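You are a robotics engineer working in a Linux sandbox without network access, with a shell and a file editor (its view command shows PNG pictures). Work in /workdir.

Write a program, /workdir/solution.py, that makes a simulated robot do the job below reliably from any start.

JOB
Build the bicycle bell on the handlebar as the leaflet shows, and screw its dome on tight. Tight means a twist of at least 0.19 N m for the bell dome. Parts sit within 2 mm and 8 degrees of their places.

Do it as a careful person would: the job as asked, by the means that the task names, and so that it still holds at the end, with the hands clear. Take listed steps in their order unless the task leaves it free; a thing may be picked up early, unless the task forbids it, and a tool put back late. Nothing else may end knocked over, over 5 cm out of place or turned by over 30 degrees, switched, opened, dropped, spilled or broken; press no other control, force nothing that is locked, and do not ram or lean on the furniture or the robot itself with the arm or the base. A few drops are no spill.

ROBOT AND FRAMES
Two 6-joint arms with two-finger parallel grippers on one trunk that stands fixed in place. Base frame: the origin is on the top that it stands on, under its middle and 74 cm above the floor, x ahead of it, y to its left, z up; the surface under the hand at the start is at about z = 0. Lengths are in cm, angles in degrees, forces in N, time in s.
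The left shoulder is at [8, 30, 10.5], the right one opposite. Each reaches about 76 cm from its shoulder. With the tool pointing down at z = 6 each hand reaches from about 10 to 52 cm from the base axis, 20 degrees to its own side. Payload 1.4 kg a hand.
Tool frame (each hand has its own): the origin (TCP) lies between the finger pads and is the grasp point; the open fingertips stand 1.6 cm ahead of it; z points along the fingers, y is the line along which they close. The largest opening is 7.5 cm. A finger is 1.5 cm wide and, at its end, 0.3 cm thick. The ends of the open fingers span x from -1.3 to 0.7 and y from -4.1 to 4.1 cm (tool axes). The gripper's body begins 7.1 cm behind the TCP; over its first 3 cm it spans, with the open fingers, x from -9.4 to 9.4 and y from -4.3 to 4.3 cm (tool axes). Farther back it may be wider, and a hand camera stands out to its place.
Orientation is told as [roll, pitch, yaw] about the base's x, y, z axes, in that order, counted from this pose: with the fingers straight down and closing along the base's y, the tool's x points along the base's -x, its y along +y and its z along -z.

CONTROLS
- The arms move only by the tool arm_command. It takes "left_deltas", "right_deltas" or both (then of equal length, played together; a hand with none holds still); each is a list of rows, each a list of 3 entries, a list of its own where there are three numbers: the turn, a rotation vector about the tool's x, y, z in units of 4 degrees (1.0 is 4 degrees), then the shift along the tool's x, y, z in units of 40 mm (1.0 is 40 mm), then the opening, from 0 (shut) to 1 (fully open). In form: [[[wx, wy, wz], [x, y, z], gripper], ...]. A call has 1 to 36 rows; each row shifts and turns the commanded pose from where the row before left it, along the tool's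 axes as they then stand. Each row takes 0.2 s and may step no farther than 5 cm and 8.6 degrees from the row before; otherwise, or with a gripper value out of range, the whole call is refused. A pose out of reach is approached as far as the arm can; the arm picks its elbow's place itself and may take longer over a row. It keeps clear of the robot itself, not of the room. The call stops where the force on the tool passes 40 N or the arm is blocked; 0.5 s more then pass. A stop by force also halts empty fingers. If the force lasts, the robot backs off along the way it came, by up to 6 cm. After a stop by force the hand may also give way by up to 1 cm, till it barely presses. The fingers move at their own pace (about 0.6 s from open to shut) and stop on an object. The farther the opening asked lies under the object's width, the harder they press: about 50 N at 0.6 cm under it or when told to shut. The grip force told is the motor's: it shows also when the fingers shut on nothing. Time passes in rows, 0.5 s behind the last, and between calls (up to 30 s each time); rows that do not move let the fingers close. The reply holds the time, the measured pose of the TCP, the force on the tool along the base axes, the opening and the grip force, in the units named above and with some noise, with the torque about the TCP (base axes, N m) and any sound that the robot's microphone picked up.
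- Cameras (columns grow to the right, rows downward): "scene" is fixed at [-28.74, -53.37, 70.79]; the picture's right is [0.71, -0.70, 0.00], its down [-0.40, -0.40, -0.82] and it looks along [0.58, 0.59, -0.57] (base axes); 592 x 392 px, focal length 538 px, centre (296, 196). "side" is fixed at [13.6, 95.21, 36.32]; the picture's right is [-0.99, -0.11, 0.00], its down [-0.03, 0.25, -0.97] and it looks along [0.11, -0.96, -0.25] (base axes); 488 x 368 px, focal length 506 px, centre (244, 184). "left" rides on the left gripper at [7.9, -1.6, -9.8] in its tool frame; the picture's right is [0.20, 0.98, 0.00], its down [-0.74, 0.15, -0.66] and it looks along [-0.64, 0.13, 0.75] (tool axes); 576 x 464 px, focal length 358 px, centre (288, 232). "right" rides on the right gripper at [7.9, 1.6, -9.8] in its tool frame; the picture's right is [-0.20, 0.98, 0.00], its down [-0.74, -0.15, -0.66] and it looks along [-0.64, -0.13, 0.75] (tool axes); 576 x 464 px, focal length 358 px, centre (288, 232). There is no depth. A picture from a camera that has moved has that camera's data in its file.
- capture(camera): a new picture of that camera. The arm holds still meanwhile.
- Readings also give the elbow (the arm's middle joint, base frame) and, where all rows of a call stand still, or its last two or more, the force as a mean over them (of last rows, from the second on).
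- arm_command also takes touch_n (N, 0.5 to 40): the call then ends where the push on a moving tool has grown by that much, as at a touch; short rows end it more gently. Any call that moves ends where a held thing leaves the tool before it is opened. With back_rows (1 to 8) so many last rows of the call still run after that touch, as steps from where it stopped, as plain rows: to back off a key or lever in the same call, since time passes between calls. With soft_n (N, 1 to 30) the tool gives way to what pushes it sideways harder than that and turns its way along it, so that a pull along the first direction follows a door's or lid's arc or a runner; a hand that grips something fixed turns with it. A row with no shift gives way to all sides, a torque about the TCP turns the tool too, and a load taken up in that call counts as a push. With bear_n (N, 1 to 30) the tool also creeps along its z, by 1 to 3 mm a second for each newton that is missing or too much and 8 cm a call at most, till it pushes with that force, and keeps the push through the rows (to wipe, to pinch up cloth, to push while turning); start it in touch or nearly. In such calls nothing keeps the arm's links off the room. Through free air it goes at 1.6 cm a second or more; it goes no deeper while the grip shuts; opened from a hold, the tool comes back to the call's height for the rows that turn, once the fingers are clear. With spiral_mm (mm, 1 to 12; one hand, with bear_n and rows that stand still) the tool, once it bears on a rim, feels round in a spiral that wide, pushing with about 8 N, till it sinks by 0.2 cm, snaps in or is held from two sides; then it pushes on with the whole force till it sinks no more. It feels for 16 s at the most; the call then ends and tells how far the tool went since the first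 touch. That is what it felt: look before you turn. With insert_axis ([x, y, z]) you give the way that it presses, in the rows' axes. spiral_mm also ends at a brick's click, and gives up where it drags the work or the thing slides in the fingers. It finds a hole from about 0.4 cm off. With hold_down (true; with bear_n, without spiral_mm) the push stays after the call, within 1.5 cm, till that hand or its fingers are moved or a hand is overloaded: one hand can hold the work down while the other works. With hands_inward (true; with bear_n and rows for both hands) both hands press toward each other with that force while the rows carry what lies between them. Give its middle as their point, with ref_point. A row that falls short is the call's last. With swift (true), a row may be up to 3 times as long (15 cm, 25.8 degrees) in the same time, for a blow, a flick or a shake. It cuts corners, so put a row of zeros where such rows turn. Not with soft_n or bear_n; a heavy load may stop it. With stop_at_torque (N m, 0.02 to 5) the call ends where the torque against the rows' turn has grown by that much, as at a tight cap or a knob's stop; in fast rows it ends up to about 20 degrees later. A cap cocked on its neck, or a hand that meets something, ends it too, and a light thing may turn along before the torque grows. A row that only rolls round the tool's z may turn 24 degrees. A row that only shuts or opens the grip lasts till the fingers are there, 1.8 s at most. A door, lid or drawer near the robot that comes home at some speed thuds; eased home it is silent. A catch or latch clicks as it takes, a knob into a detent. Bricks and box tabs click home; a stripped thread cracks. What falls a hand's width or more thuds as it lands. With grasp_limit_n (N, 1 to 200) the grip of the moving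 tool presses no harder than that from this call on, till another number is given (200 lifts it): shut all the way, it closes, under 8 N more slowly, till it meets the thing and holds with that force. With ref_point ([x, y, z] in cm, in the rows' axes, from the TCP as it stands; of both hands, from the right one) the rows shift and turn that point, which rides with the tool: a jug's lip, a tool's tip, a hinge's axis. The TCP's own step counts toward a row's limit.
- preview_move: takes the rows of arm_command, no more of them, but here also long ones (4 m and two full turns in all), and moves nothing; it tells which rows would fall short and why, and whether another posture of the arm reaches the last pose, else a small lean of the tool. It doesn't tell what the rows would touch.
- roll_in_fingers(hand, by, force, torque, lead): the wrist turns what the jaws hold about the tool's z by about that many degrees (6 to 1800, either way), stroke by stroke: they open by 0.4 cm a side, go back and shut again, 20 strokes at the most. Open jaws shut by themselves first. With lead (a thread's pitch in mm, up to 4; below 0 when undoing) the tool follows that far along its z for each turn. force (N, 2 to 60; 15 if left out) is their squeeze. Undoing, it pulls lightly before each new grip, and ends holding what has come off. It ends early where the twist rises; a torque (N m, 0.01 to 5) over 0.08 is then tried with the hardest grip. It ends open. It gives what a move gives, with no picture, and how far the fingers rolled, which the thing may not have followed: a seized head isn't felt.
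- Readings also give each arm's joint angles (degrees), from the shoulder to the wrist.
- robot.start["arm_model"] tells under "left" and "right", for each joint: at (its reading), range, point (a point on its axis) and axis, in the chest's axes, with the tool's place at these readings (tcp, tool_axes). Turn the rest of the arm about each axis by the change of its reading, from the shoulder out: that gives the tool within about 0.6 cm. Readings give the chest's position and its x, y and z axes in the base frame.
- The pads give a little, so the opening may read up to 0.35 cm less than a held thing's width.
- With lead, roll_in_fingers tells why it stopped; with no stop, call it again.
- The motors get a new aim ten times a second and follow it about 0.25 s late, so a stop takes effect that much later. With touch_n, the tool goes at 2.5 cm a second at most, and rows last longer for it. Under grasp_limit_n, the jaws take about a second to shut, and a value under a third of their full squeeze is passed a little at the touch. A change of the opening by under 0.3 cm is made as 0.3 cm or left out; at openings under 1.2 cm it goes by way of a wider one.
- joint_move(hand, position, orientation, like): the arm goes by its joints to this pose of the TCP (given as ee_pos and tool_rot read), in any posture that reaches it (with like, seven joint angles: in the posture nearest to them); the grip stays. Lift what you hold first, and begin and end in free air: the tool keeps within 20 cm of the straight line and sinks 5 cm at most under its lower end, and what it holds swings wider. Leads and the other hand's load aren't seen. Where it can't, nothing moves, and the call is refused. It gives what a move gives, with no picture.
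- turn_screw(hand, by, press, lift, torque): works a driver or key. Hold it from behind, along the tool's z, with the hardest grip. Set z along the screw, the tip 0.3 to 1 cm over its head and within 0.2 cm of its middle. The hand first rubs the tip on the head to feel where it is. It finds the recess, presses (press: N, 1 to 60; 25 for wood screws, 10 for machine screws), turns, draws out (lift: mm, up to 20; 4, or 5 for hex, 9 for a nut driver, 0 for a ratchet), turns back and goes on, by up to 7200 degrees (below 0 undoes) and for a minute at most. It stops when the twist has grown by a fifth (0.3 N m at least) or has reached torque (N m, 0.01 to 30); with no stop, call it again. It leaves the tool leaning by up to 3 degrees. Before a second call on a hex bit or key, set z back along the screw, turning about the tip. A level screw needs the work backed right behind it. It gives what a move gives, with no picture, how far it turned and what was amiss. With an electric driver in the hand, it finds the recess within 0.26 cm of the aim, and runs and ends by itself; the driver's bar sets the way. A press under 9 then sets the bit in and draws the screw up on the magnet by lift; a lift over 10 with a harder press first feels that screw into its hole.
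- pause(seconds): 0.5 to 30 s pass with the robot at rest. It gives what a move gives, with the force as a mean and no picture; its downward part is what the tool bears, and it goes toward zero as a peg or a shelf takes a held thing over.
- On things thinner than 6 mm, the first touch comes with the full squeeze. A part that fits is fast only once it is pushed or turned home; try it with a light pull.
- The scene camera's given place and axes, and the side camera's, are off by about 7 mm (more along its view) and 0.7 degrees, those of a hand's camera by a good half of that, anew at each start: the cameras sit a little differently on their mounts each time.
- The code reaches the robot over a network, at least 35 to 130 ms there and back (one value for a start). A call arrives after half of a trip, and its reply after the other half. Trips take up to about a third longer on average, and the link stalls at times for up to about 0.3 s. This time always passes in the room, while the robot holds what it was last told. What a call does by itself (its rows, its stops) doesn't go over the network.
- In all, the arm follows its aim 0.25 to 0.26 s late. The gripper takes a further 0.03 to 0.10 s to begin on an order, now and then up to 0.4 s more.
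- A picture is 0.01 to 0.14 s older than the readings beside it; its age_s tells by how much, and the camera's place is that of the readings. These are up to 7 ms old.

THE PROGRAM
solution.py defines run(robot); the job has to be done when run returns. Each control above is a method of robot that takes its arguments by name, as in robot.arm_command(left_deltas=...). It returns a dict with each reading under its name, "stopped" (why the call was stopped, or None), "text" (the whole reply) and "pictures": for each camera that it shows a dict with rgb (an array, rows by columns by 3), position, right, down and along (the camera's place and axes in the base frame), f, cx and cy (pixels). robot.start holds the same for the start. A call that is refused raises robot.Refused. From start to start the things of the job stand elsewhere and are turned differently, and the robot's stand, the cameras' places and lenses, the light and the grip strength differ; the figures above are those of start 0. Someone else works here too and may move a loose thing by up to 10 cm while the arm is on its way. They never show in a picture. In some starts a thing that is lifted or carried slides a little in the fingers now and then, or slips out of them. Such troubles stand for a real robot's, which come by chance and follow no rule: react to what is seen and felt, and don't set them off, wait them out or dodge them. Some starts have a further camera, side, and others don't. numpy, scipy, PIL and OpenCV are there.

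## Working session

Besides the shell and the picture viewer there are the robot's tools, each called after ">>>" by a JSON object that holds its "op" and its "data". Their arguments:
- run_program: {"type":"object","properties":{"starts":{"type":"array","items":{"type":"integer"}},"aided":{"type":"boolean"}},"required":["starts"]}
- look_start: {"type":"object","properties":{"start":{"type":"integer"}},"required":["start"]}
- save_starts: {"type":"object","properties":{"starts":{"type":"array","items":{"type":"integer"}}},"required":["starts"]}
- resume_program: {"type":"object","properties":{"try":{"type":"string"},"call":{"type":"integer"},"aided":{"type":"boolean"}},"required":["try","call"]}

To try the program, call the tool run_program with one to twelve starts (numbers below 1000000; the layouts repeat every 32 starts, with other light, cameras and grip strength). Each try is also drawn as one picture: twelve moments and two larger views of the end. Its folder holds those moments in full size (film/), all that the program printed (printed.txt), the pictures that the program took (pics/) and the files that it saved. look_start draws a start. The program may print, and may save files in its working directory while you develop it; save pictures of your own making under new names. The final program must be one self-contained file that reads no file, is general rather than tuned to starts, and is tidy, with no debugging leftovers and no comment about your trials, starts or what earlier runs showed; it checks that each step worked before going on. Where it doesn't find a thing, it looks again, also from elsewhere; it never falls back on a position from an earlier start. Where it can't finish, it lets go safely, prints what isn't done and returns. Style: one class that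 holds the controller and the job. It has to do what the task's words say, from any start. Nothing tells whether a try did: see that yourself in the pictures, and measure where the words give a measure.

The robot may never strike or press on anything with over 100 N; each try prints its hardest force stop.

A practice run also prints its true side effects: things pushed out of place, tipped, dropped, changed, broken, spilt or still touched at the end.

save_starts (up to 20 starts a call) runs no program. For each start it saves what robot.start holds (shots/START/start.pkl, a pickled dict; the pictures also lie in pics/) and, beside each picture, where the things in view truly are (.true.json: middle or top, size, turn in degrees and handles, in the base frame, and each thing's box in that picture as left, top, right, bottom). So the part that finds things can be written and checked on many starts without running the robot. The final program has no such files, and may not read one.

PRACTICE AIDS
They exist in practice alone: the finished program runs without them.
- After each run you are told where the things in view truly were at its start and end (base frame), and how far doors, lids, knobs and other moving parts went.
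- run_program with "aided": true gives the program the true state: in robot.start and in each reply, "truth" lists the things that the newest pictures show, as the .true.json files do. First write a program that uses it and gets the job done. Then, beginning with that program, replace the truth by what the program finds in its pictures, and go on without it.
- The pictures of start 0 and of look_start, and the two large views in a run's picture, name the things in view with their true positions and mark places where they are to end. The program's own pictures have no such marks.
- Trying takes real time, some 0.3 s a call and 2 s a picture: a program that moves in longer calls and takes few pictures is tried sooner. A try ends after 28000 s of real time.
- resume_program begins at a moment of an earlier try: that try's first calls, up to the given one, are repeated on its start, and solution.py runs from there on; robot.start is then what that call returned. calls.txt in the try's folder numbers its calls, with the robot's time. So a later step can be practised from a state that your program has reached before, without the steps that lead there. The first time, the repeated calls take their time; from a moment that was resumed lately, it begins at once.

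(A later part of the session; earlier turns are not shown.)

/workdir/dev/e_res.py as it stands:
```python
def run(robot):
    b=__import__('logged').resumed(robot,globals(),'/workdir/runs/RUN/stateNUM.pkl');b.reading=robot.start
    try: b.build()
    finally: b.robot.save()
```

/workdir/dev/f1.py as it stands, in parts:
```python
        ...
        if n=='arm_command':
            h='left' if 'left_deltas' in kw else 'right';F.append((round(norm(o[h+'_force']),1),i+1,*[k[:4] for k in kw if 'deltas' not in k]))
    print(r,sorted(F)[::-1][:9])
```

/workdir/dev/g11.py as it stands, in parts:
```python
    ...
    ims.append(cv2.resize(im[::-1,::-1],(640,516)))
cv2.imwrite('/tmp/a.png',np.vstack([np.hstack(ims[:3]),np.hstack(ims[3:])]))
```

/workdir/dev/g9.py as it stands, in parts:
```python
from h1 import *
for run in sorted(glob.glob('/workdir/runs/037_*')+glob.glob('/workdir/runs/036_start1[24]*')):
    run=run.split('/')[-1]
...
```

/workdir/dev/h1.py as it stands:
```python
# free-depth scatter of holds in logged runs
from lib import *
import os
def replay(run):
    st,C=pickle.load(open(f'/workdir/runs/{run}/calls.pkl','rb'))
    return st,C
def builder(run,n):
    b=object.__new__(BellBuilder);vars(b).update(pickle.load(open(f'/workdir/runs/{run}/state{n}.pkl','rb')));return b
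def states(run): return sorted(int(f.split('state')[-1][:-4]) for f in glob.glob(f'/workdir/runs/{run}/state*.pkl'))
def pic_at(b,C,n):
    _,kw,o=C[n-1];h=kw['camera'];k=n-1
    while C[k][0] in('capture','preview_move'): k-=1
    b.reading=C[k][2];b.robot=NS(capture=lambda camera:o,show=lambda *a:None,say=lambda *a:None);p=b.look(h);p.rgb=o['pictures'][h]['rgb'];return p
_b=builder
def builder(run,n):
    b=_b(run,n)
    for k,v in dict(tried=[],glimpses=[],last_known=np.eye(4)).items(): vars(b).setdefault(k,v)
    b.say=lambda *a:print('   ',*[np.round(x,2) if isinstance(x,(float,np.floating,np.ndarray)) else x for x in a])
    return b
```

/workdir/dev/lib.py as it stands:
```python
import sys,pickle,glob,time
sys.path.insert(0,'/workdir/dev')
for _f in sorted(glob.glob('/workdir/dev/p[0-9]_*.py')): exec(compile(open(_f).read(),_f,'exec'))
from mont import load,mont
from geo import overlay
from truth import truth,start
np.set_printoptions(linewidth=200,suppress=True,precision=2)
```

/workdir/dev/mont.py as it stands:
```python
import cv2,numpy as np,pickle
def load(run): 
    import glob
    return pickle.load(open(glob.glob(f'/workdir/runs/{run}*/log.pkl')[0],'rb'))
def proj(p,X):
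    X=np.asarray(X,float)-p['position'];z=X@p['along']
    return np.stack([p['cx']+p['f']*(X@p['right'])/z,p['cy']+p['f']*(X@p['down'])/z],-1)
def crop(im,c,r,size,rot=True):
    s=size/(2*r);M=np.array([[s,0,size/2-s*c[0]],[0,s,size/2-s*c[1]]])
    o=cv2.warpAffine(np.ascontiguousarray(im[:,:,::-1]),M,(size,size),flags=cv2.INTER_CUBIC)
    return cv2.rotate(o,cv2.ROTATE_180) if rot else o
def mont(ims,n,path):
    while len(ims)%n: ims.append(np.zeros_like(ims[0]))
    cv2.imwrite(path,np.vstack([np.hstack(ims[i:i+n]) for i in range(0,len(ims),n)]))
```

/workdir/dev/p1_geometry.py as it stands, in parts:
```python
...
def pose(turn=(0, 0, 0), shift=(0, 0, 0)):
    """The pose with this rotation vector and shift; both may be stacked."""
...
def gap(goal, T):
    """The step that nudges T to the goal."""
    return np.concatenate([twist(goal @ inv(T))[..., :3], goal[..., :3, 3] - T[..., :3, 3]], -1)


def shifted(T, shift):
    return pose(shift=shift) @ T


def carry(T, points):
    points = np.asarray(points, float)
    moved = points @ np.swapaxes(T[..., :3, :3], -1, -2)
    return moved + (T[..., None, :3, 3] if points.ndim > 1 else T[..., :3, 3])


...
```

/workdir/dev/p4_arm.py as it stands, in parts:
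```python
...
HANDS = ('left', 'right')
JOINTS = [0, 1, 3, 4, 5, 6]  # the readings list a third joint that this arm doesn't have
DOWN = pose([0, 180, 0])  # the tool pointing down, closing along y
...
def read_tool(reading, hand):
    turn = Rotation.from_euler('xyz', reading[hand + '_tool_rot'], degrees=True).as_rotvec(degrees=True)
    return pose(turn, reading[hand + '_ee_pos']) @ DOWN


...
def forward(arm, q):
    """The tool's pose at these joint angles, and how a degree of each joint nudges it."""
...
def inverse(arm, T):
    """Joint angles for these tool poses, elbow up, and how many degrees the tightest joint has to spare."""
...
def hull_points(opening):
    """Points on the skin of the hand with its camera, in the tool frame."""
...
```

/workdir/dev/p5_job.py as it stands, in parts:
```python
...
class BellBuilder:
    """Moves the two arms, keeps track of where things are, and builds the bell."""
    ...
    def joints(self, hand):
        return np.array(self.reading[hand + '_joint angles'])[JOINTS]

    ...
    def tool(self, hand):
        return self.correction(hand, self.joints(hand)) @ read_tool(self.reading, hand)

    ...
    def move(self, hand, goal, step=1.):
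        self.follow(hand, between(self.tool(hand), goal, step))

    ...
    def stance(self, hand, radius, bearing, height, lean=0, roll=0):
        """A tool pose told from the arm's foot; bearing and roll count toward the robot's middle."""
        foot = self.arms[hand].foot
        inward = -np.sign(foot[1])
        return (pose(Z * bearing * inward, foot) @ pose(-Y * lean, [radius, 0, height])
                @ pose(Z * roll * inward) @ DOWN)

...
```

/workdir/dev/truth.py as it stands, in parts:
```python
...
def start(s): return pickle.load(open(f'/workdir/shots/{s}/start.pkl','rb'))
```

```bash
cd /workdir/dev; cat t8.py; echo -----; cat g2.py; echo ----; cat L.sh res.sh; ls ../runs | wc -l; ls ../shots | wc -l
```

```text
from data import *
M=pickle.load(open('mounts.pkl','rb'))
def pics_of(r):
    b,L=builder(r)
    for h in HANDS: b.arms[h].mount=M[r][0][h]
    P=[]
    for l in L:
        p=look(b,l);p.tag=l['tag'];P.append(p)
    return b,P
def cal(r):
    b,P=pics_of(r);o,pl=pickle.load(open(f'cal/{num(r)}.pkl','rb'));b.places=pl
    for h in HANDS: b.arms[h].offsets=o[h]
    return b,[b.repose(p) for p in P]
if __name__=='__main__':
  for r in RUNS[int(sys.argv[1])::2]:
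    b,P=pics_of(r);t=time.time()
    for p in P:
        if p.tag=='survey':
            for n in('bell','board'): b.sight(n,p)
    t1=time.time();b.calibrate();t2=time.time()
    res=np.array([gap(b.places['bell'],b.correction(s.hand,s.q)@s.T) for s in b.sightings if s.name=='bell'])
    b.places['leaflet']=T=find_leaflet([picture(b.robot.start['pictures']['scene'])]+[b.repose(p) for i,p in enumerate(P) if i%7 in(0,2,3,4)],b.places['bell'])
    tr=truth(num(r));G=pose([0,0,tr['leaflet']['yaw']+90],tr['leaflet']['centre'][:2]+[0])@pose(shift=[-9.65,0,0])
    print(num(r),f'{t1-t:.0f} {t2-t1:.0f}s',len(res),np.sqrt((res**2).mean(0)),'bell',twist(b.places['bell'])[2:5].round(1),'board',(b.places['board'][:2,3]-tr['board']['centre'][:2]).round(1) if 'board' in b.places and 'board' in tr else None,'leaf',twist(inv(G)@T)[2:5].round(1),twist(inv(b.places['bell'])@G)[2:5].round(0))
    pickle.dump(({h:b.arms[h].offsets for h in HANDS},b.places),open(f'cal/{num(r)}.pkl','wb'))
-----
from h1 import *
import re
for run,name in (('034_start123','lever'),('034_start83','striker')):
    b=builder(run,states(run)[-1]);b.tried=[]
    l=[l for l in open(f'/workdir/runs/{run}/log.txt') if 'spotted '+name in l][-1];v=np.array(l.split('[')[1].strip(']\n').split(),float)
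    for a in b.arms.values(): a.held=None
    for T in (pose(v[:3],v[3:]),b.places['bell']@pose(Z*40,[0,0,-7.3]),b.places['bell']@pose(Z*0,[0.5,2.5,-7.3]),b.places['bell']@pose(Z*90,[0,-10,-7.3])):
        b.places[name]=b.grounded(name,T)
        print(run,twist(inv(b.places['bell'])@b.places[name]))
        pass
        t=time.time();r=sorted(b.strokes_past(name),key=lambda s:-s[0]);print(time.time()-t,len(r))
        for e,h,p,sh in r[:2]: print(round(e,2),h,sh,twist(p[2]@inv(DOWN)),angle(p[2][:3,2],-Z))
----
awk -v a=$2 -v b=$3 '{n=substr($2,2)+0} n>=a && n<=b' /workdir/runs/$1/log.txt | grep -v "rests\|lower free" | cut -c1-${4:-150}
# sh res.sh 020_start59 252 -> build a resuming solution, print the call to resume from
sed "s/RUN/$1/;s/NUM/$2/" e_res.py > /tmp/e_res.py; python build.py /tmp/e_res.py; head -$2 ../runs/$1/calls.txt | grep -v capture | tail -1
120
32
```

```bash
cd /workdir/dev; mkdir -p bak037; cp p*_*.py bak037/; cat > g10.py <<'E'
from h1 import *
from mont import mont
ims=[]
for run in sorted(glob.glob('/workdir/runs/037_*')):
    run=run.split('/')[-1]
    if run.endswith('277'): continue
    st,C=replay(run)
    for h in HANDS:
        rgb=st['pictures'][h]['rgb'];px=rgb.reshape(-1,3).astype(float);l=px.mean(1)
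        d=px[l<np.median(l)].mean(0);m=np.median(px/(l[:,None]+1e-6),0)
        caps=[c[2]['pictures'][h]['rgb'] for c in C[:30] if c[0]=='capture' and c[1]['camera']==h]
        ms=[]
        for c in caps:
            p=c.reshape(-1,3).astype(float);ll=p.mean(1);dd=p[ll<np.median(ll)].mean(0);ms.append(dd/dd.mean())
        print(run[-3:],h[0],(d/d.mean()).round(2),round(d.mean()),m.round(2),'survey',np.mean(ms,0).round(2),np.std(ms,0).round(3))
        if h=='right': ims.append(cv2.resize(rgb,(288,232)));ims.append(cv2.resize(caps[2],(288,232)))
mont(ims,6,'/tmp/a.png')
E
./py g10.py
```

```text
256 l [1.   0.99 1.01] 62 [1.02 0.99 0.98] survey [1.   0.98 1.02] [0.02 0.   0.02]
256 r [1.03 0.99 0.98] 48 [1.02 0.99 0.99] survey [1.03 0.99 0.98] [0.01 0.   0.01]
263 l [1.02 0.98 1.  ] 58 [1.01 0.98 1.01] survey [1.02 0.98 1.  ] [0.01 0.   0.01]
263 r [1.04 0.99 0.97] 53 [1.02 0.99 0.98] survey [1.04 0.99 0.96] [0.01 0.   0.01]
264 l [0.96 1.   1.03] 55 [0.95 1.01 1.04] survey [0.96 1.01 1.03] [0.01 0.   0.02]
264 r [0.97 1.   1.03] 55 [0.96 1.   1.04] survey [0.98 1.   1.02] [0.01 0.   0.01]
265 l [1.   0.99 1.02] 59 [0.99 0.99 1.02] survey [0.99 0.99 1.02] [0.01 0.   0.01]
265 r [0.95 1.   1.05] 50 [0.94 1.   1.06] survey [0.96 1.   1.04] [0.01 0.   0.01]
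266 l [1.03 1.01 0.96] 53 [1.01 1.02 0.96] survey [1.   1.02 0.98] [0.01 0.   0.01]
266 r [1.03 1.02 0.95] 58 [1.02 1.02 0.96] survey [1.03 1.02 0.94] [0.   0.   0.01]
267 l [0.94 0.98 1.08] 66 [0.96 0.98 1.06] survey [0.94 0.97 1.08] [0.01 0.01 0.02]
267 r [1.   0.96 1.04] 53 [0.99 0.96 1.05] survey [1.01 0.96 1.03] [0.01 0.   0.02]
271 l [1.06 1.01 0.93] 65 [1.04 1.01 0.96] survey [1.05 1.01 0.94] [0.01 0.   0.01]
271 r [1.03 1.   0.96] 50 [1.02 1.01 0.97] survey [1.04 1.   0.96] [0.01 0.   0.01]
272 l [0.99 0.98 1.02] 48 [0.99 0.99 1.03] survey [0.99 0.98 1.03] [0.01 0.01 0.02]
272 r [0.99 0.99 1.02] 46 [0.99 0.99 1.03] survey [1.   0.98 1.01] [0.01 0.01 0.01]
274 l [0.95 0.98 1.07] 54 [0.94 0.98 1.08] survey [0.95 0.98 1.07] [0.01 0.   0.02]
274 r [1.   0.98 1.02] 52 [0.99 0.98 1.04] survey [1.   0.98 1.02] [0.01 0.   0.01]
276 l [0.95 0.98 1.07] 69 [0.96 0.98 1.05] survey [0.95 0.98 1.07] [0.01 0.   0.02]
276 r [0.95 0.98 1.08] 60 [0.94 0.98 1.08] survey [0.95 0.98 1.07] [0.01 0.01 0.02]
279 l [1.08 0.99 0.92] 61 [1.06 1.   0.94] survey [1.06 0.99 0.95] [0.01 0.   0.01]
279 r [1.   1.01 0.99] 55 [1.   1.01 0.99] survey [1.01 1.01 0.99] [0.01 0.   0.01]
```

View /tmp/a.png

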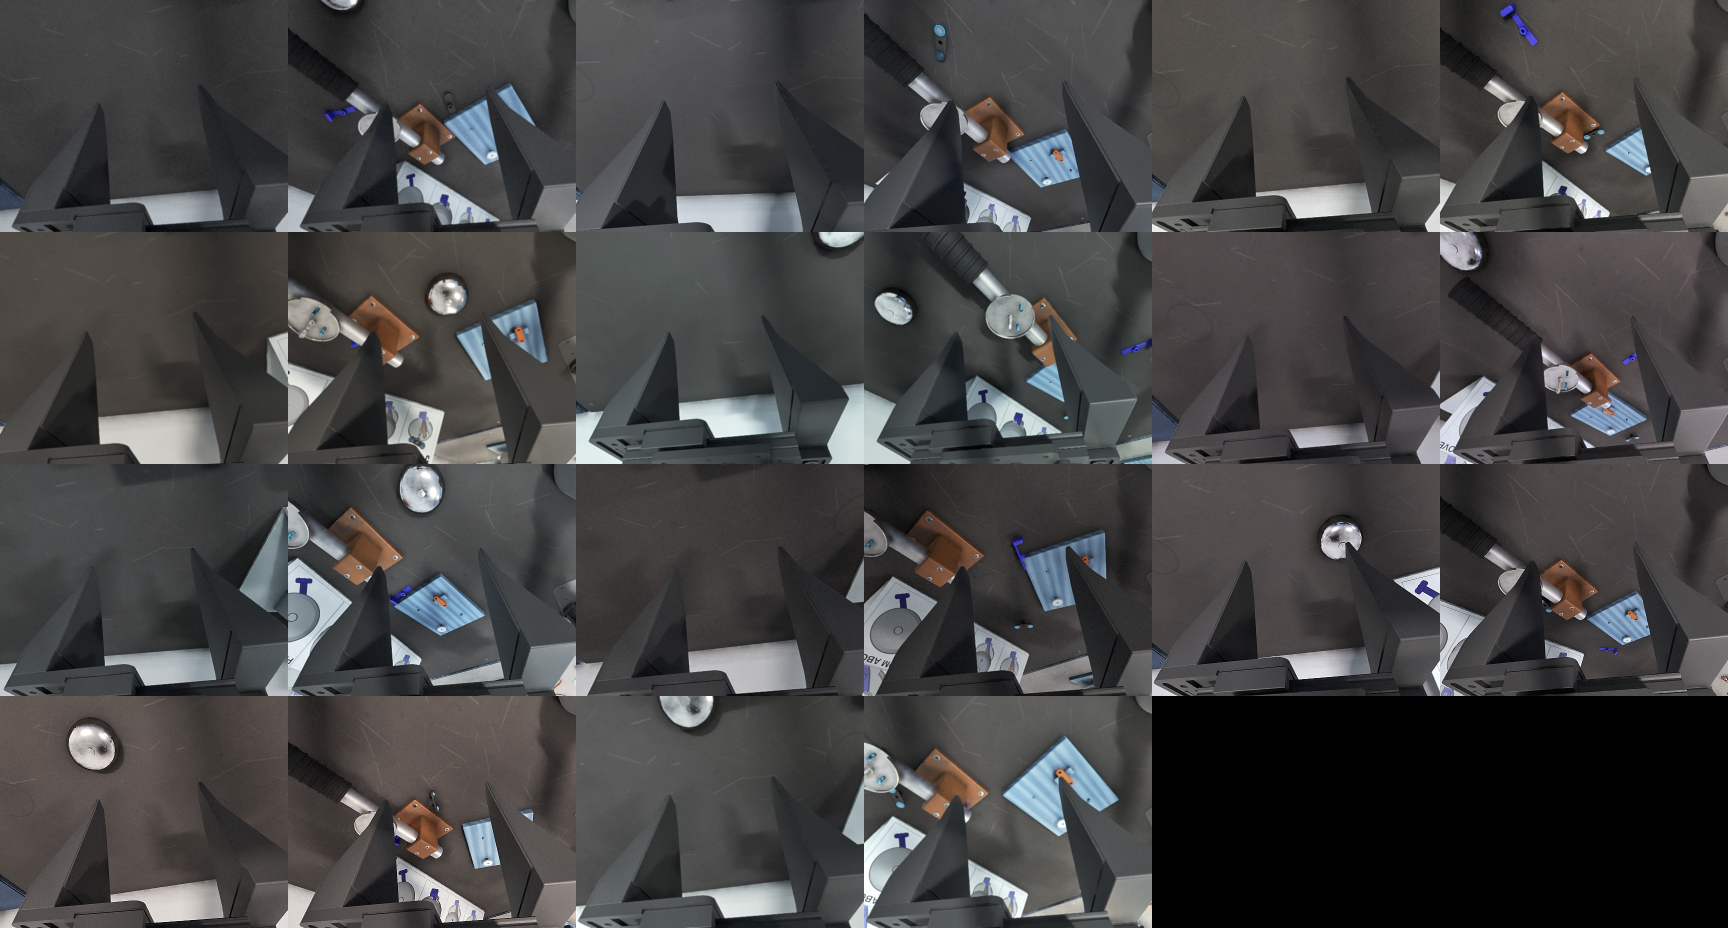

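```bash
cd /workdir/dev; cat data.py lib.py t11.py par.sh py; cat build.py
```

```text
from lib import *
RUNS=sorted(glob.glob('/workdir/runs/01[0-3]_start*'),key=lambda r:int(r.split('start')[1])%32)
def num(r): return int(r.split('start')[1])
def get(r): return pickle.load(open(r+'/start.pkl','rb')),pickle.load(open(r+'/log.pkl','rb'))
class Fake:
    Refused=Exception
    def __init__(s,st): s.start=st
    def capture(s,camera): return {'pictures':{camera:s.l['pic']}}
def builder(r):
    st,L=get(r);b=BellBuilder(Fake(st));return b,L
def look(b,l):
    b.reading=l['read'];b.robot.l=l;p=b.look(l['cam']);p.rgb=l['pic']['rgb'];return p
import sys,pickle,glob,time
sys.path.insert(0,'/workdir/dev')
for _f in sorted(glob.glob('/workdir/dev/p[0-9]_*.py')): exec(compile(open(_f).read(),_f,'exec'))
from mont import load,mont
from geo import overlay
from truth import truth,start
np.set_printoptions(linewidth=200,suppress=True,precision=2)
from data import *
A=[x for f in glob.glob('cal/spot*.pkl') for x in pickle.load(open(f,'rb'))]
for n in ('striker','dome'):
    B=[x for x in A if x[2]==n and np.isfinite(x[8]).all()]
    good=[x for x in B if norm(x[8])<2.2];bad=[x for x in B if norm(x[8])>=2.2]
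    print('==',n,len(good),len(bad))
    print(' false top',[(x[0],x[1],round(x[6],2),round(x[7],1),int(x[4]),round(norm(x[8]),0)) for x in sorted(bad,key=lambda x:-x[6]*x[7])[:8]])
    best={}
    for x in good:
        if x[0] not in best or x[6]*x[7]>best[x[0]][6]*best[x[0]][7]: best[x[0]]=x
    print(' best',' '.join(f"{k}:{x[6]*x[7]:.2f}"+('' if x[5]==UPRIGHT else str(x[5][0]).join('()')) for k,x in sorted(best.items(),key=lambda k:k[0]%32)))
    print(' missing',[num(r) for r in RUNS if num(r) not in best and n in truth(num(r))])
    E=np.array([x[8] for x in best.values()]);print(' err',E.mean(0),E.std(0))
export OMP_NUM_THREADS=1 OPENBLAS_NUM_THREADS=1; (python $1 0 $2 $3 > o0.txt 2>&1 & python $1 1 $2 $3 > o1.txt 2>&1; wait); cat o0.txt o1.txt
#!/bin/sh
PYTHONPATH=/workdir/dev:$PYTHONPATH exec python "$@"
import sys,glob,re
src=''.join(open(f).read() for f in sorted(glob.glob('/workdir/dev/p[0-9]_*.py')))
if sys.argv[1:]==['--final']:
    out=[]
    for l in src.split('\n'):
        if l.endswith('# dbg'): continue
        if l.endswith('  # dedent'): l=l[4:-len('  # dedent')]
        out.append(l)
    src=re.sub(r'\n{4,}','\n\n\n','\n'.join(out)).rstrip('\n')+'\n'
    compile(src,'s','exec')
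    for i,l in enumerate(src.split('\n')):
        if len(l)>120: print('long',i+1,l)
        if re.search(r'self\.say|robot\.(show|true|snapshot)|\.note\b',l): print('LEFT',i+1,l)
elif len(sys.argv)>1: src+='\n\n'+open(sys.argv[1]).read()
open('/workdir/solution.py','w').write(src);print(len(src.split('\n')),'lines')
```

```bash
cd /workdir/runs; for r in 037_*; do echo "== $r"; grep "^   \[" $r/log.txt | grep -v "torque grew" | cut -c1-260 | sed 's/[0-9.]\+/N/g' | sort | uniq -c | sort -rn | head -8; done
```

```text
== 037_start256
== 037_start263
      1    [N arm_command] STOP stopped in row N (left hand): the force on the tool passed its limit at N N (the readings are from after the stop); the commanded pose is now the measured one []
== 037_start264
== 037_start265
== 037_start266
== 037_start267
== 037_start271
== 037_start272
== 037_start274
      1    [N arm_command] STOP stopped in row N (right hand): the held thing left the tool; the commanded pose is now the measured one []
== 037_start276
      2    [N arm_command] STOP stopped in row N (right hand): the held thing left the tool; the commanded pose is now the measured one []
== 037_start277
== 037_start279
```

```bash
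cd /workdir/dev; cat > g11.py <<'E'
from h1 import *
for run in sorted(glob.glob('/workdir/runs/037_*')):
    run=run.split('/')[-1]
    if run.endswith('277'): continue
    st,C=replay(run);last=st;out=[]
    for n,(name,kw,o) in enumerate(C,1):
        if name!='arm_command': continue
        h='left' if 'left_deltas' in kw else 'right';rows=kw[h+'_deltas']
        T=read_tool(last,h)
        for r in rows: T=T@pose(np.array(r[0])*4,np.array(r[1])*4)
        m=gap(T,read_tool(o,h));dt=o['time_s']-last['time_s']
        if (norm(m[3:])>1.0 or norm(m[:3])>3) and not o['stopped']: out.append((n,len(rows),round(norm(m[:3])),round(norm(m[3:]),1),'R' if 'reach' in o['text'] else ''))
        last=o
    print(run,out)
st,C=replay('037_start263')
for n,(name,kw,o) in enumerate(C,1):
    if 'reach' in o.get('text',''): print(n,o['text'][:900]);break
E
./py g11.py
```

```text
037_start256 [(353, 2, 2, np.float64(1.7), '')]
037_start263 [(149, 17, 7, np.float64(7.1), 'R'), (168, 22, 1, np.float64(4.9), 'R'), (169, 10, 1, np.float64(4.0), 'R'), (172, 5, 0, np.float64(3.5), 'R'), (257, 36, 3, np.float64(3.4), 'R'), (282, 36, 6, np.float64(12.1), 'R'), (283, 4, 6, np.float64(12.1), 'R'), (284, 12, 6, np.float64(15.5), 'R'), (315, 19, 1, np.float64(1.5), 'R'), (388, 23, 2, np.float64(1.8), ''), (390, 13, 1, np.float64(1.1), ''), (393, 14, 4, np.float64(2.0), ''), (398, 5, 2, np.float64(1.5), ''), (399, 14, 3, np.float64(1.5), ''), (431, 6, 3, np.float64(3.1), ''), (432, 1, 2, np.float64(2.1), ''), (433, 6, 1, np.float64(1.5), 'R'), (528, 36, 0, np.float64(1.0), 'R'), (529, 9, 1, np.float64(7.6), 'R'), (556, 36, 10, np.float64(9.8), 'R'), (557, 8, 16, np.float64(16.4), 'R'), (558, 13, 16, np.float64(19.6), 'R'), (647, 20, 15, np.float64(3.7), 'R'), (663, 30, 0, np.float64(7.7), 'R'),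 (664, 11, 1, np.float64(12.8), 'R'), (690, 33, 1, np.float64(8.6), 'R'), (691, 11, 1, np.float64(9.7), 'R'), (705, 19, 1, np.float64(2.5), 'R'), (707, 6, 0, np.float64(2.7), 'R'), (722, 25, 10, np.float64(6.8), 'R'), (724, 36, 5, np.float64(5.0), 'R'), (726, 9, 0, np.float64(7.3), 'R'), (738, 19, 1, np.float64(4.5), 'R'), (740, 5, 1, np.float64(2.4), 'R'), (741, 36, 109, np.float64(51.5), 'R'), (762, 33, 4, np.float64(8.8), 'R'), (763, 11, 4, np.float64(12.4), 'R'), (791, 19, 3, np.float64(5.3), 'R'), (793, 6, 0, np.float64(2.8), 'R'), (833, 36, 8, np.float64(7.7), 'R'), (834, 10, 16, np.float64(16.4), 'R'), (835, 13, 16, np.float64(19.3), 'R'), (908, 20, 14, np.float64(3.3), 'R'), (910, 6, 1, np.float64(2.8), 'R')]
037_start264 []
037_start265 [(241, 17, 61, np.float64(1.8), 'R'), (243, 9, 61, np.float64(2.6), 'R'), (245, 9, 61, np.float64(3.1), 'R'), (256, 12, 16, np.float64(4.2), 'R'), (267, 5, 1, np.float64(2.1), 'R'), (269, 3, 2, np.float64(2.8), 'R'), (291, 22, 23, np.float64(2.9), 'R'), (313, 2, 8, np.float64(0.6), 'R'), (335, 19, 8, np.float64(1.2), 'R'), (354, 5, 0, np.float64(1.4), 'R'), (356, 3, 1, np.float64(2.0), 'R'), (378, 19, 12, np.float64(1.7), 'R'), (391, 4, 1, np.float64(1.9), 'R'), (393, 3, 1, np.float64(2.6), 'R'), (415, 19, 10, np.float64(1.5), 'R'), (632, 2, 1, np.float64(1.2), '')]
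037_start266 [(30, 31, 18, np.float64(2.6), 'R')]
037_start267 []
037_start271 [(216, 6, 1, np.float64(2.2), 'R'), (230, 9, 0, np.float64(1.8), 'R'), (240, 4, 0, np.float64(1.2), 'R'), (248, 9, 3, np.float64(1.8), 'R')]
037_start272 [(401, 2, 1, np.float64(1.2), '')]
037_start274 [(79, 6, 3, np.float64(3.2), ''), (409, 2, 1, np.float64(1.2), '')]
037_start276 [(239, 8, 0, np.float64(2.2), 'R'), (252, 11, 1, np.float64(2.4), 'R'), (539, 2, 0, np.float64(1.2), '')]
037_start279 [(46, 8, 1, np.float64(1.0), ''), (483, 1, 3, np.float64(0.2), '')]
149 time_s: 221.0
left_ee_pos: [23.34, 34.29, 14.16]
left_tool_rot: [-1.1, -1.6, 13.9]
left_force: [0.8, -1.0, 0.6]
left_wrist_torque: [0.0, 0.0, -0.02]
left_gripper_width: 3.24
left_finger_force: 0.1
left_joint angles: [-14.8, -12.1, 0.0, 111.4, 79.2, 88.8, -0.9]
left_elbow: [2.58, 29.1, 36.31]
right_ee_pos: [23.33, 14.21, 7.38]
right_tool_rot: [1.2, -2.5, 173.9]
right_force: [-1.1, -4.4, -1.9]
right_wrist_torque: [0.02, -0.02, -0.02]
right_gripper_width: 4.51
right_finger_force: 0.1
right_joint angles: [73.0, 50.5, 0.0, 43.5, 87.7, 87.7, -100.9]
right_elbow: [12.5, -8.61, 27.3]
right hand out of reach, approached as far as the arm can: row 2 (row 2: joint 4 at its end (1 is at the shoulder); short by 0.5 cm and 5.0 degrees)
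right joints allow a turn about the tool's z of: [0.0, -10.0]
chest position: [0.02, -0.0, 10.48]
chest axes: [[1.0, 0.0, 0.0], [0.0, 1.0, 0.0], [0.0, 0.0, 1.0]]
```

```bash
cd /workdir/dev; cat > g12.py <<'E'
from h1 import *
import re
for run in ('037_start265','037_start271','037_start276','037_start266'):
    st,C=replay(run);b=builder(run,states(run)[0]);last=st;print(run)
    for n,(name,kw,o) in enumerate(C,1):
        if name!='arm_command': continue
        h='left' if 'left_deltas' in kw else 'right';arm=b.arms[h]
        if 'reach' in o['text']:
            l=[x for x in o['text'].split('\n') if 'reach' in x][0];T=read_tool(o,h);q=np.array(o[h+'_joint angles'])[JOINTS]
            cam=carry(T,[7.9,0,-9.8]);pts=carry(T,hull_points(o[h+'_gripper_width']));r=norm((pts-arm.foot)[:,:2],axis=1);k=r.argmin()
            print(' ',n,h[0],len(kw[h+'_deltas']),l.split('can: ')[1][:110],'| q',q.round(0),'tcp r',round(norm((T[:3,3]-arm.foot)[:2]),1),'cam r,z',round(norm((cam-arm.foot)[:2]),1),round(cam[2],1),'hull',round(r[k],1),hull_points(o[h+'_gripper_width'])[k].round(0))
E
./py g12.py; sh L.sh 037_start265 225 420 170 | grep -v "anchor\|lower" | head -70
```

```text
037_start265
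  241 l 17 row 7 (row 7: the arm would meet the robot's body; short by 0.2 cm and 6.0 degrees) | q [ 39.  -9. 133.  74.  88. -19.] tcp r 10.2 cam r,z 7.1 17.6 hull 3.8 [ 9. -3. -9.]
  243 l 9 row 1 (row 1: the arm would meet the robot's body; short by 0.3 cm and 7.0 degrees) | q [ 39.  -9. 133.  74.  88. -19.] tcp r 10.2 cam r,z 7.1 17.6 hull 3.7 [ 9. -3. -9.]
  245 l 9 row 1 (row 1: the arm would meet the robot's body; short by 0.3 cm and 7.0 degrees) | q [ 39.  -9. 133.  74.  88. -19.] tcp r 10.2 cam r,z 7.1 17.6 hull 3.7 [ 9. -3. -9.]
  256 l 12 row 8 (row 8: the arm would meet the robot's body; short by 0.6 cm and 2.0 degrees) | q [ -3. -33. 136.  76.  83.  50.] tcp r 11.9 cam r,z 11.5 19.8 hull 6.6 [  1.   5. -10.]
  266 l 9 row 9 (row 9: the arm would meet the robot's body; short by 0.6 cm and 0.0 degrees) | q [  6. -39. 146.  72.  82.  74.] tcp r 11.6 cam r,z 14.6 17.1 hull 5.9 [ -2.   5. -10.]
  267 l 5 row 1 (row 1: the arm would meet the robot's body; short by 0.4 cm and 0.0 degrees) | q [  6. -39. 146.  72.  82.  74.] tcp r 11.6 cam r,z 14.6 17.1 hull 5.9 [ -2.   5. -10.]
  269 l 3 row 1 (row 1: the arm would meet the robot's body; short by 0.9 cm and 1.0 degrees) | q [  6. -39. 146.  72.  82.  74.] tcp r 11.6 cam r,z 14.6 17.1 hull 5.9 [ -2.   5. -10.]
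  270 l 1 row 1 (row 1: the arm would meet the robot's body; short by 0.4 cm and 1.0 degrees) | q [  6. -39. 146.  72.  82.  74.] tcp r 11.6 cam r,z 14.6 17.1 hull 5.9 [ -4.   5. -14.]
  291 l 22 row 18 (row 18: the arm would meet the robot's body; short by 0.8 cm and 7.0 degrees) | q [ 41. -35. 138.  72.  85. -46.] tcp r 11.5 cam r,z 9.7 17.0 hull 6.4 [  1.  -5. -10.]
  313 l 2 row 1 (row 1: the arm would meet the robot's body; short by 0.3 cm and 4.0 degrees) | q [ 64.  -4. 135.  69.  95. -21.] tcp r 10.9 cam r,z 8.6 16.4 hull 5.1 [ 9. -3. -9.]
  335 l 19 row 17 (row 17: the arm would meet the robot's body; short by 0.9 cm and 7.0 degrees) | q [ 47. -24. 136.  70.  87. -31.] tcp r 11.4 cam r,z 7.7 16.9 hull 4.6 [ 9. -3. -9.]
  354 l 5 row 3 (row 3: the arm would meet the robot's body; short by 0.4 cm and 0.0 degrees) | q [ 52. -25. 140.  67.  87. -34.] tcp r 11.0 cam r,z 8.0 15.2 hull 5.1 [ 9. -3. -9.]
  356 l 3 row 1 (row 1: the arm would meet the robot's body; short by 0.6 cm and 0.0 degrees) | q [ 52. -25. 140.  67.  87. -34.] tcp r 11.0 cam r,z 8.0 15.2 hull 5.1 [ 9. -3. -9.]
  378 l 19 row 16 (row 16: the arm would meet the robot's body; short by 0.7 cm and 5.0 degrees) | q [ 38. -29. 138.  72.  88. -34.] tcp r 10.1 cam r,z 7.7 17.0 hull 4.7 [ 6. -3. -9.]
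  391 l 4 row 1 (row 1: the arm would meet the robot's body; short by 0.3 cm and 0.0 degrees) | q [ 56. -18. 138.  70.  92. -30.] tcp r 10.5 cam r,z 8.2 16.5 hull 5.1 [ 9. -3. -9.]
  393 l 3 row 1 (row 1: the arm would meet the robot's body; short by 0.8 cm and 0.0 degrees) | q [ 56. -18. 138.  70.  92. -30.] tcp r 10.5 cam r,z 8.2 16.4 hull 5.1 [ 9. -3. -9.]
  394 l 1 row 1 (row 1: the arm would meet the robot's body; short by 0.4 cm and 0.0 degrees) | q [ 56. -18. 138.  70.  92. -30.] tcp r 10.5 cam r,z 8.2 16.4 hull 5.1 [ 9. -3. -9.]
  415 l 19 row 16 (row 16: the arm would meet the robot's body; short by 0.4 cm and 3.0 degrees) | q [ 36. -34. 140.  71.  82. -40.] tcp r 10.4 cam r,z 7.9 15.8 hull 4.7 [ 6. -3. -9.]
037_start271
  216 r 6 row 4 (row 4: the arm would meet the robot's body; short by 0.7 cm and 0.0 degrees) | q [ 41. -15. 135.  57.  89.  -3.] tcp r 16.5 cam r,z 8.0 14.1 hull 6.6 [  9.   3. -12.]
  230 r 9 row 2 (row 2: the arm would meet the robot's body; short by 0.6 cm and 0.0 degrees) | q [ 40. -14. 136.  55.  89.  -3.] tcp r 16.7 cam r,z 8.2 13.5 hull 6.8 [  9.   3. -12.]
  240 r 4 row 3 (row 3: the arm would meet the robot's body; short by 0.4 cm and 0.0 degrees) | q [ 41. -15. 135.  57.  89.  -3.] tcp r 16.4 cam r,z 8.0 14.2 hull 6.7 [  9.   3. -12.]
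  248 r 9 row 7 (row 7: the arm would meet the robot's body; short by 1.6 cm and 3.0 degrees) | q [ 13. -28. 138.  71.  90.  56.] tcp r 12.4 cam r,z 12.7 17.1 hull 7.8 [ 1. -5. -7.]
037_start276
  239 l 8 row 6 (row 6: the arm would meet the robot's body; short by 0.6 cm and 0.0 degrees) | q [ 42. -21. 134.  58.  86.  -7.] tcp r 17.0 cam r,z 7.7 14.9 hull 5.7 [  9.  -3. -12.]
  252 l 11 row 2 (row 2: the arm would meet the robot's body; short by 0.8 cm and 0.0 degrees) | q [ 43. -20. 135.  56.  86.  -7.] tcp r 17.1 cam r,z 7.9 14.5 hull 5.8 [  9.  -3. -12.]
037_start266
  30 l 31 row 27 (row 27: the arm would meet the robot's body; short by 0.5 cm and 3.0 degrees) | q [ 65. -27. 138.  72.  81. -89.] tcp r 13.6 cam r,z 17.7 14.7 hull 9.3 [-2. -5. -7.]
 350.6 #225 hold bridge [0.55 0.58] [-0.02 -0.66  0.17 -0.    0.01 -0.  ] TRUE dz 0.03 free 0.31 tilt 15
 350.6 #225 line up 1.68 [-0.3  -0.57  0.22 -0.05  0.01  0.04]
 358.9 #233 hold bridge [0.48 0.51] [-0.03 -0.69  0.62  0.01  0.   -0.  ] TRUE dz -0.08 free 0.13 tilt 14
 358.9 #233 home? [-1.08 -0.29  0.35  0.03  0.   -0.07]
 360.9 #234 release 0.9 [0.28 0.27 0.27 0.26 0.26]
 362.9 #235 == check bridge
 362.9 #236 inspect bridge 0.53 0.74 [ 0.12  0.61 -0.16 -0.01 -0.01  0.03]
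 362.9 #236 == check lever
 362.9 #237 inspect lever 0.69 0.53 [ 0.61 -2.4  -0.21 -0.01 -0.01  0.03]
 362.9 #237 == advance striker
 362.9 #237 plan striker left stop 29 total 4.62 efforts 1.84 0.82 pick [  8.64  29.16 -32.24  14.36  25.77   2.29] put [ 23.51  23.51 -87.75  28.    37.28   2.3 ] w 1.25
 390.7 #240 hover striker [ 0.24  0.24 -1.   -1.22  1.86  0.   -0.07  0.01] 1.0 [-0.09 -0.08 -2.    0.07  0.08  0.04]
 390.7 #240 spotted striker 0.87 0.9 [-5.31  4.63 92.88 13.9  24.53  0.32]
 390.7 #240 plan striker left stop 21 total 3.01 efforts 1.37 0.27 pick [  -3.55   -6.51 -111.89   13.94   23.24    2.69] put [   0.     -0.   -175.     16.12   -9.27    
 390.7 #240 tight route [-1.36 -1.44 -2.   -5.74 -6.41 -5.88 -1.65 -1.65 -1.65 -3.87 -6.75 -1.65] -0.53
 410.8 #242 hover striker [ 0.87  0.88 -0.91  0.04 -0.1  -0.01 -0.    0.09] 0.76 [-0.5  -0.14  0.3   0.    0.06  0.24]
 410.8 #242 no touch
 424.1 #244 close striker [0.85 0.85] 0.77 [-0.06  0.05 -0.1   0.    0.03  0.  ]
 424.1 #244 true TRUE dz -0.07 free 0.12 tilt 8
 427.3 #245 TROUBLE the hand does not get to the striker
 438.5 #249 spotted striker 0.79 1.0 [ -5.32  -4.51 -86.42  14.19  24.88  -0.09]
 438.5 #249 == check bridge
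 449.7 #253 inspect bridge 0.87 0.58 [ 0.27 -1.26 -0.31 -0.01  0.01 -0.14]
 449.7 #253 == check lever
 449.7 #254 inspect lever 0.76 0.47 [ 0.77 -2.04 -1.66 -0.02  0.   -0.05]
 449.7 #254 == advance striker
 449.7 #254 plan striker left stop 21 total 3.39 efforts 1.28 0.75 pick [-5.35  4.07 68.41 14.31 23.62  2.68] put [  -0.      0.   -175.     18.76   -7.75    2.5 ] w 1.25
 478.6 #255 tight route [-2.42 -2.42 -2.45 -3.65 -2.46 -3.62 -2.64 -2.64 -2.64 -3.9  -2.66 -3.93] -1.93
 481.8 #257 hover striker [ 0.86  0.87 -0.77 -0.11 -0.09 -0.01 -0.05  0.13] 1.0 [ 0.56 -0.09 -0.03 -0.3  -0.25  0.13]
 501.0 #265 touch [ 1.   -2.    0.21] -0.04 drift [-0.   -0.   -0.04 -0.23 -0.25  0.04]
 504.7 #268 close striker [0.78 0.79] 0.75 [-0.1   0.02  1.3  -0.15  0.13  0.  ]
 504.7 #268 true TRUE dz -0.05 free 0.38 tilt 9
 517.8 #280 TROUBLE a finger has come down on something by the striker
 524.5 #284 spotted striker 0.7 1.0 [ -4.37  -4.82 -84.79  14.28  25.04  -0.27]
 524.5 #284 == check bridge
 533.7 #288 inspect bridge 0.81 0.63 [-0.52 -0.37  0.93 -0.02 -0.   -0.1 ]
 533.7 #288 == check lever
 533.7 #289 inspect lever 0.65 0.57 [ 2.11 -2.4  -1.46 -0.05  0.    0.02]
 533.7 #289 == advance striker
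 533.7 #289 plan striker left stop 21 total 4.31 efforts 2.68 0.27 pick [  -3.44   -6.03 -109.76   14.29   23.52    2.69] put [   0.     -0.   -175.     16.12   -9.27    
 553.1 #290 tight route [-2.17 -2.17 -2.34 -2.51 -3.93 -5.99 -2.55 -2.55 -2.55 -2.61 -4.69 -4.07] -2.07
 558.3 #292 hover striker [ 0.82  0.84 -0.11  5.21 -0.55 -0.12  0.05  0.11] 1.0 [-1.45  0.29 -0.89 -0.38 -0.08  0.2 ]
 558.3 #292 plan striker left stop 29 total 7.65 efforts 4.86 0.82 pick [ 16.64  18.52 -84.64  13.98  22.84   2.62] put [ 23.51  23.51 -87.75  28.    37.28   2.3 ] w 1.25
 574.3 #294 hover striker [ 0.9   0.91 -1.72  0.56 -0.22 -0.02 -0.03  0.07] 1.0 [-0.1   0.26 -0.03 -0.03 -0.14  0.18]
 598.5 #309 touch [ 0.   -1.    0.25] -0.34 drift [ 0.01  0.    0.16 -0.03 -0.12 -0.32]
 602.5 #312 close striker [0.74 0.85] 1.0 [-7.41  1.82 -0.93 -0.02 -0.07 -0.02]
 602.5 #312 true TRUE dz -0.13 free -0.25 tilt 9
 614.8 #324 TROUBLE a finger has come down on something by the striker
 617.5 #326 tight route [-0.98 -0.98 -1.15 -4.55 -6.66 -1.55 -2.42 -2.42 -2.42 -2.42 -5.   -6.84] -4.84
 624.2 #328 spotted striker 0.8 1.0 [ -6.71  -3.87 -85.38  13.99  24.85   0.08]
 624.2 #328 == check bridge
 632.1 #332 inspect bridge 0.87 0.64 [ 0.24 -0.27  1.28 -0.01 -0.01 -0.1 ]
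 632.1 #332 == check lever
 632.1 #333 inspect lever 0.68 0.67 [ 0.39 -1.13 -2.01 -0.06 -0.01  0.1 ]
 632.1 #333 == advance striker
 632.1 #333 plan striker left stop 15 total 3.26 efforts 1.7 0.2 pick [  0.76   4.19 -85.64  14.19  23.37   2.71] put [-2.62  9.77 29.92 19.06 -7.6   2.47] w 1.25
 648.5 #334 tight route [-2.95 -2.95 -3.11 -3.16 -5.06 -6.94 -2.98 -2.98 -2.98 -2.98 -4.88 -6.83] -4.83
 653.6 #336 hover striker [ 0.84  0.85  0.45  2.9  -0.22 -0.07  0.04  0.09] 1.0 [-0.67  0.3  -0.5  -0.22 -0.15  0.21]
 677.9 #352 touch [ 0.5  -1.    0.14] 0.23 drift [ 0.03  0.01 -0.2  -0.21  0.15 -0.3 ]
 681.4 #355 close striker [0.72 0.76] 1.0 [-0.68 -0.15  0.98  0.05 -0.02  0.01]
 681.4 #355 true TRUE dz -0.10 free 0.27 tilt 9
 693.9 #367 TROUBLE a finger has come down on something by the striker
 696.9 #369 tight route [-4.1  -4.1  -4.1  -4.74 -6.53 -6.78 -4.1  -4.1  -4.1  -4.74 -6.53 -6.78] -4.78
 702.7 #371 spotted striker 0.64 1.0 [ -6.34  -3.96 -84.08  14.11  24.76   0.12]
 702.7 #371 == check bridge
 713.8 #375 inspect bridge 0.81 0.58 [-1.1  -0.05  0.63 -0.01 -0.01 -0.09]
 713.8 #375 == check lever
 713.8 #376 inspect lever 0.71 0.54 [ 1.65 -0.99 -1.29 -0.02 -0.01 -0.08]
 713.8 #376 == advance striker
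 713.8 #376 plan striker left stop 15 total 2.86 efforts 1.31 0.2 pick [  1.01   4.17 -84.32  14.07  26.32   2.36] put [-2.62  9.77 29.92 16.43 -9.12  2.47] w 1.25
```

```bash
cd /workdir/dev; cat > e_prev.py <<'E'
def run(robot):
    import pickle
    b = BellBuilder(robot); b.say = lambda *a: None
    hand = 'left'; arm = b.arms[hand]
    b.move(hand, shifted(b.tool(hand), [-10, 0, 3]), 3)
    b.move(hand, b.stance(hand, 22, 30, 12), 3)
    dice = np.random.default_rng(0); out = []
    while len(out) < 900:
        r, bearing, z = dice.uniform(5, 20), dice.uniform(0, 60), dice.uniform(1, 12)
        tilt = dice.normal(0, 20, 2)
        T = pose(-Z * bearing, arm.foot) @ pose([*tilt, 0], [r, 0, z]) @ pose(Z * dice.uniform(-120, 120)) @ DOWN
        q, spare = inverse(arm, T)
        if spare < 2 or q[2] < 118: continue
        way = forward(arm, np.linspace(b.joints(hand), q, 5)[1:])[0]
        rows = b.rows(hand, way)
        try: o = robot.preview_move(left_deltas=rows)
        except robot.Refused as e: print('refused', e); break
        out.append((T, q, o['text']))
        if len(out) < 12: print(q.round(0), {k: v for k, v in o.items() if k != 'text'}, o['text'])
    pickle.dump((robot.start['arm_model'], out), open('prev.pkl', 'wb'))
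E
python build.py e_prev.py
```

```text
1880 lines
```

>>> {"op": "run_program", "data": {"starts": [0]}}

```text
start 0: the program ran to its end; ended at 85 s after 902 calls; force stops 0; side effects: none; picture: runs/038_start0/film.png
truly, at the start (base frame, cm): thumb lever middle [39.3, -10.0, 0.7], turned 24.0 degrees; gear middle [24.2, 14.8, 2.0], turned -93.0 degrees; bridge middle [18.1, 7.6, 2.2], turned -93.0 degrees; striker middle [23.6, 0.9, 0.7], turned -114.0 degrees; bell dome middle [22.8, -19.9, 1.3], turned 95.0 degrees; bell leaflet middle [50.1, 27.8, 13.3], turned -89.0 degrees; bell parts board middle [21.0, 10.9, 1.1], turned -93.0 degrees
truly, at the end (base frame, cm): thumb lever middle [39.3, -10.0, 0.7], turned 24.0 degrees; gear middle [24.2, 14.8, 2.0], turned -93.0 degrees; bridge middle [18.1, 7.6, 2.2], turned -93.0 degrees; striker middle [23.6, 0.9, 0.7], turned -114.0 degrees; bell dome middle [22.8, -19.9, 1.3], turned 95.0 degrees; bell parts board middle [21.0, 10.9, 1.1], turned -93.0 degrees; bell leaflet middle [50.1, 27.8, 13.3], turned -89.0 degrees
in reach
[ 56. -35. 155.  63. 120.  67.] {'stopped': None, 'left hand would fall short': "row 4 (row 4: the arm would meet the robot's body; short by 2.7 cm and 9.0 degrees; no clear posture reaches the last pose from here; it does with the tool turned by [-7.0, 28.0, 7.0] degrees about the base axes)", 'pictures': {}} left hand would fall short: row 4 (row 4: the arm would meet the robot's body; short by 2.7 cm and 9.0 degrees; no clear posture reaches the last pose from here; it does with the tool turned by [-7.0, 28.0, 7.0] degrees about the base axes)
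[ -4. -22. 127.  76.  69.   9.] {'stopped': None, 'every row is in reach': '', 'pictures': {}} every row is in reach
[ 41.  -6. 137.  57.  99. -27.] {'stopped': None, 'every row is in reach': '', 'pictures': {}} every row is in reach
[105. -27. 137.  79. 128.  12.] {'stopped': None, 'left hand would fall short': "row 4 (row 4: the arm would meet the robot's body; short by 1.0 cm and 21.0 degrees; no clear posture reaches the last pose from here; it does with the tool turned by [3.0, 30.0, 1.0] degrees about the base axes)", 'pictures': {}} left hand would fall short: row 4 (row 4: the arm would meet the robot's body; short by 1.0 cm and 21.0 degrees; no clear posture reaches the last pose from here; it does with the tool turned by [3.0, 30.0, 1.0] degrees about the base axes)
[ 12.  11. 122.  77.  88.  21.] {'stopped': None, 'every row is in reach': '', 'pictures': {}} every row is in reach
[ 82. -42. 154.  75. 117. -33.] {'stopped': None, 'left hand would fall short': "row 3, 4 (row 3: the arm would meet the robot's body; short by 1.7 cm and 11.0 degrees; no clear posture reaches the last pose from here)", 'pictures': {}} left hand would fall short: row 3, 4 (row 3: the arm would meet the robot's body; short by 1.7 cm and 11.0 degrees; no clear posture reaches the last pose from here)
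[ -7. -13. 144.  59.  83.  21.] {'stopped': None, 'every row is in reach': '', 'pictures': {}} every row is in reach
[ -7.   2. 145.  74.  73.  32.] {'stopped': None, 'left hand would fall short': "row 4 (row 4: the arm would meet the robot's body; short by 3.2 cm and 19.0 degrees; no clear posture reaches the last pose from here)", 'pictures': {}} left hand would fall short: row 4 (row 4: the arm would meet the robot's body; short by 3.2 cm and 19.0 degrees; no clear posture reaches the last pose from here)
[ 46.  -2. 118.  83. 126.  94.] {'stopped': None, 'every row is in reach': '', 'pictures': {}} every row is in reach
```

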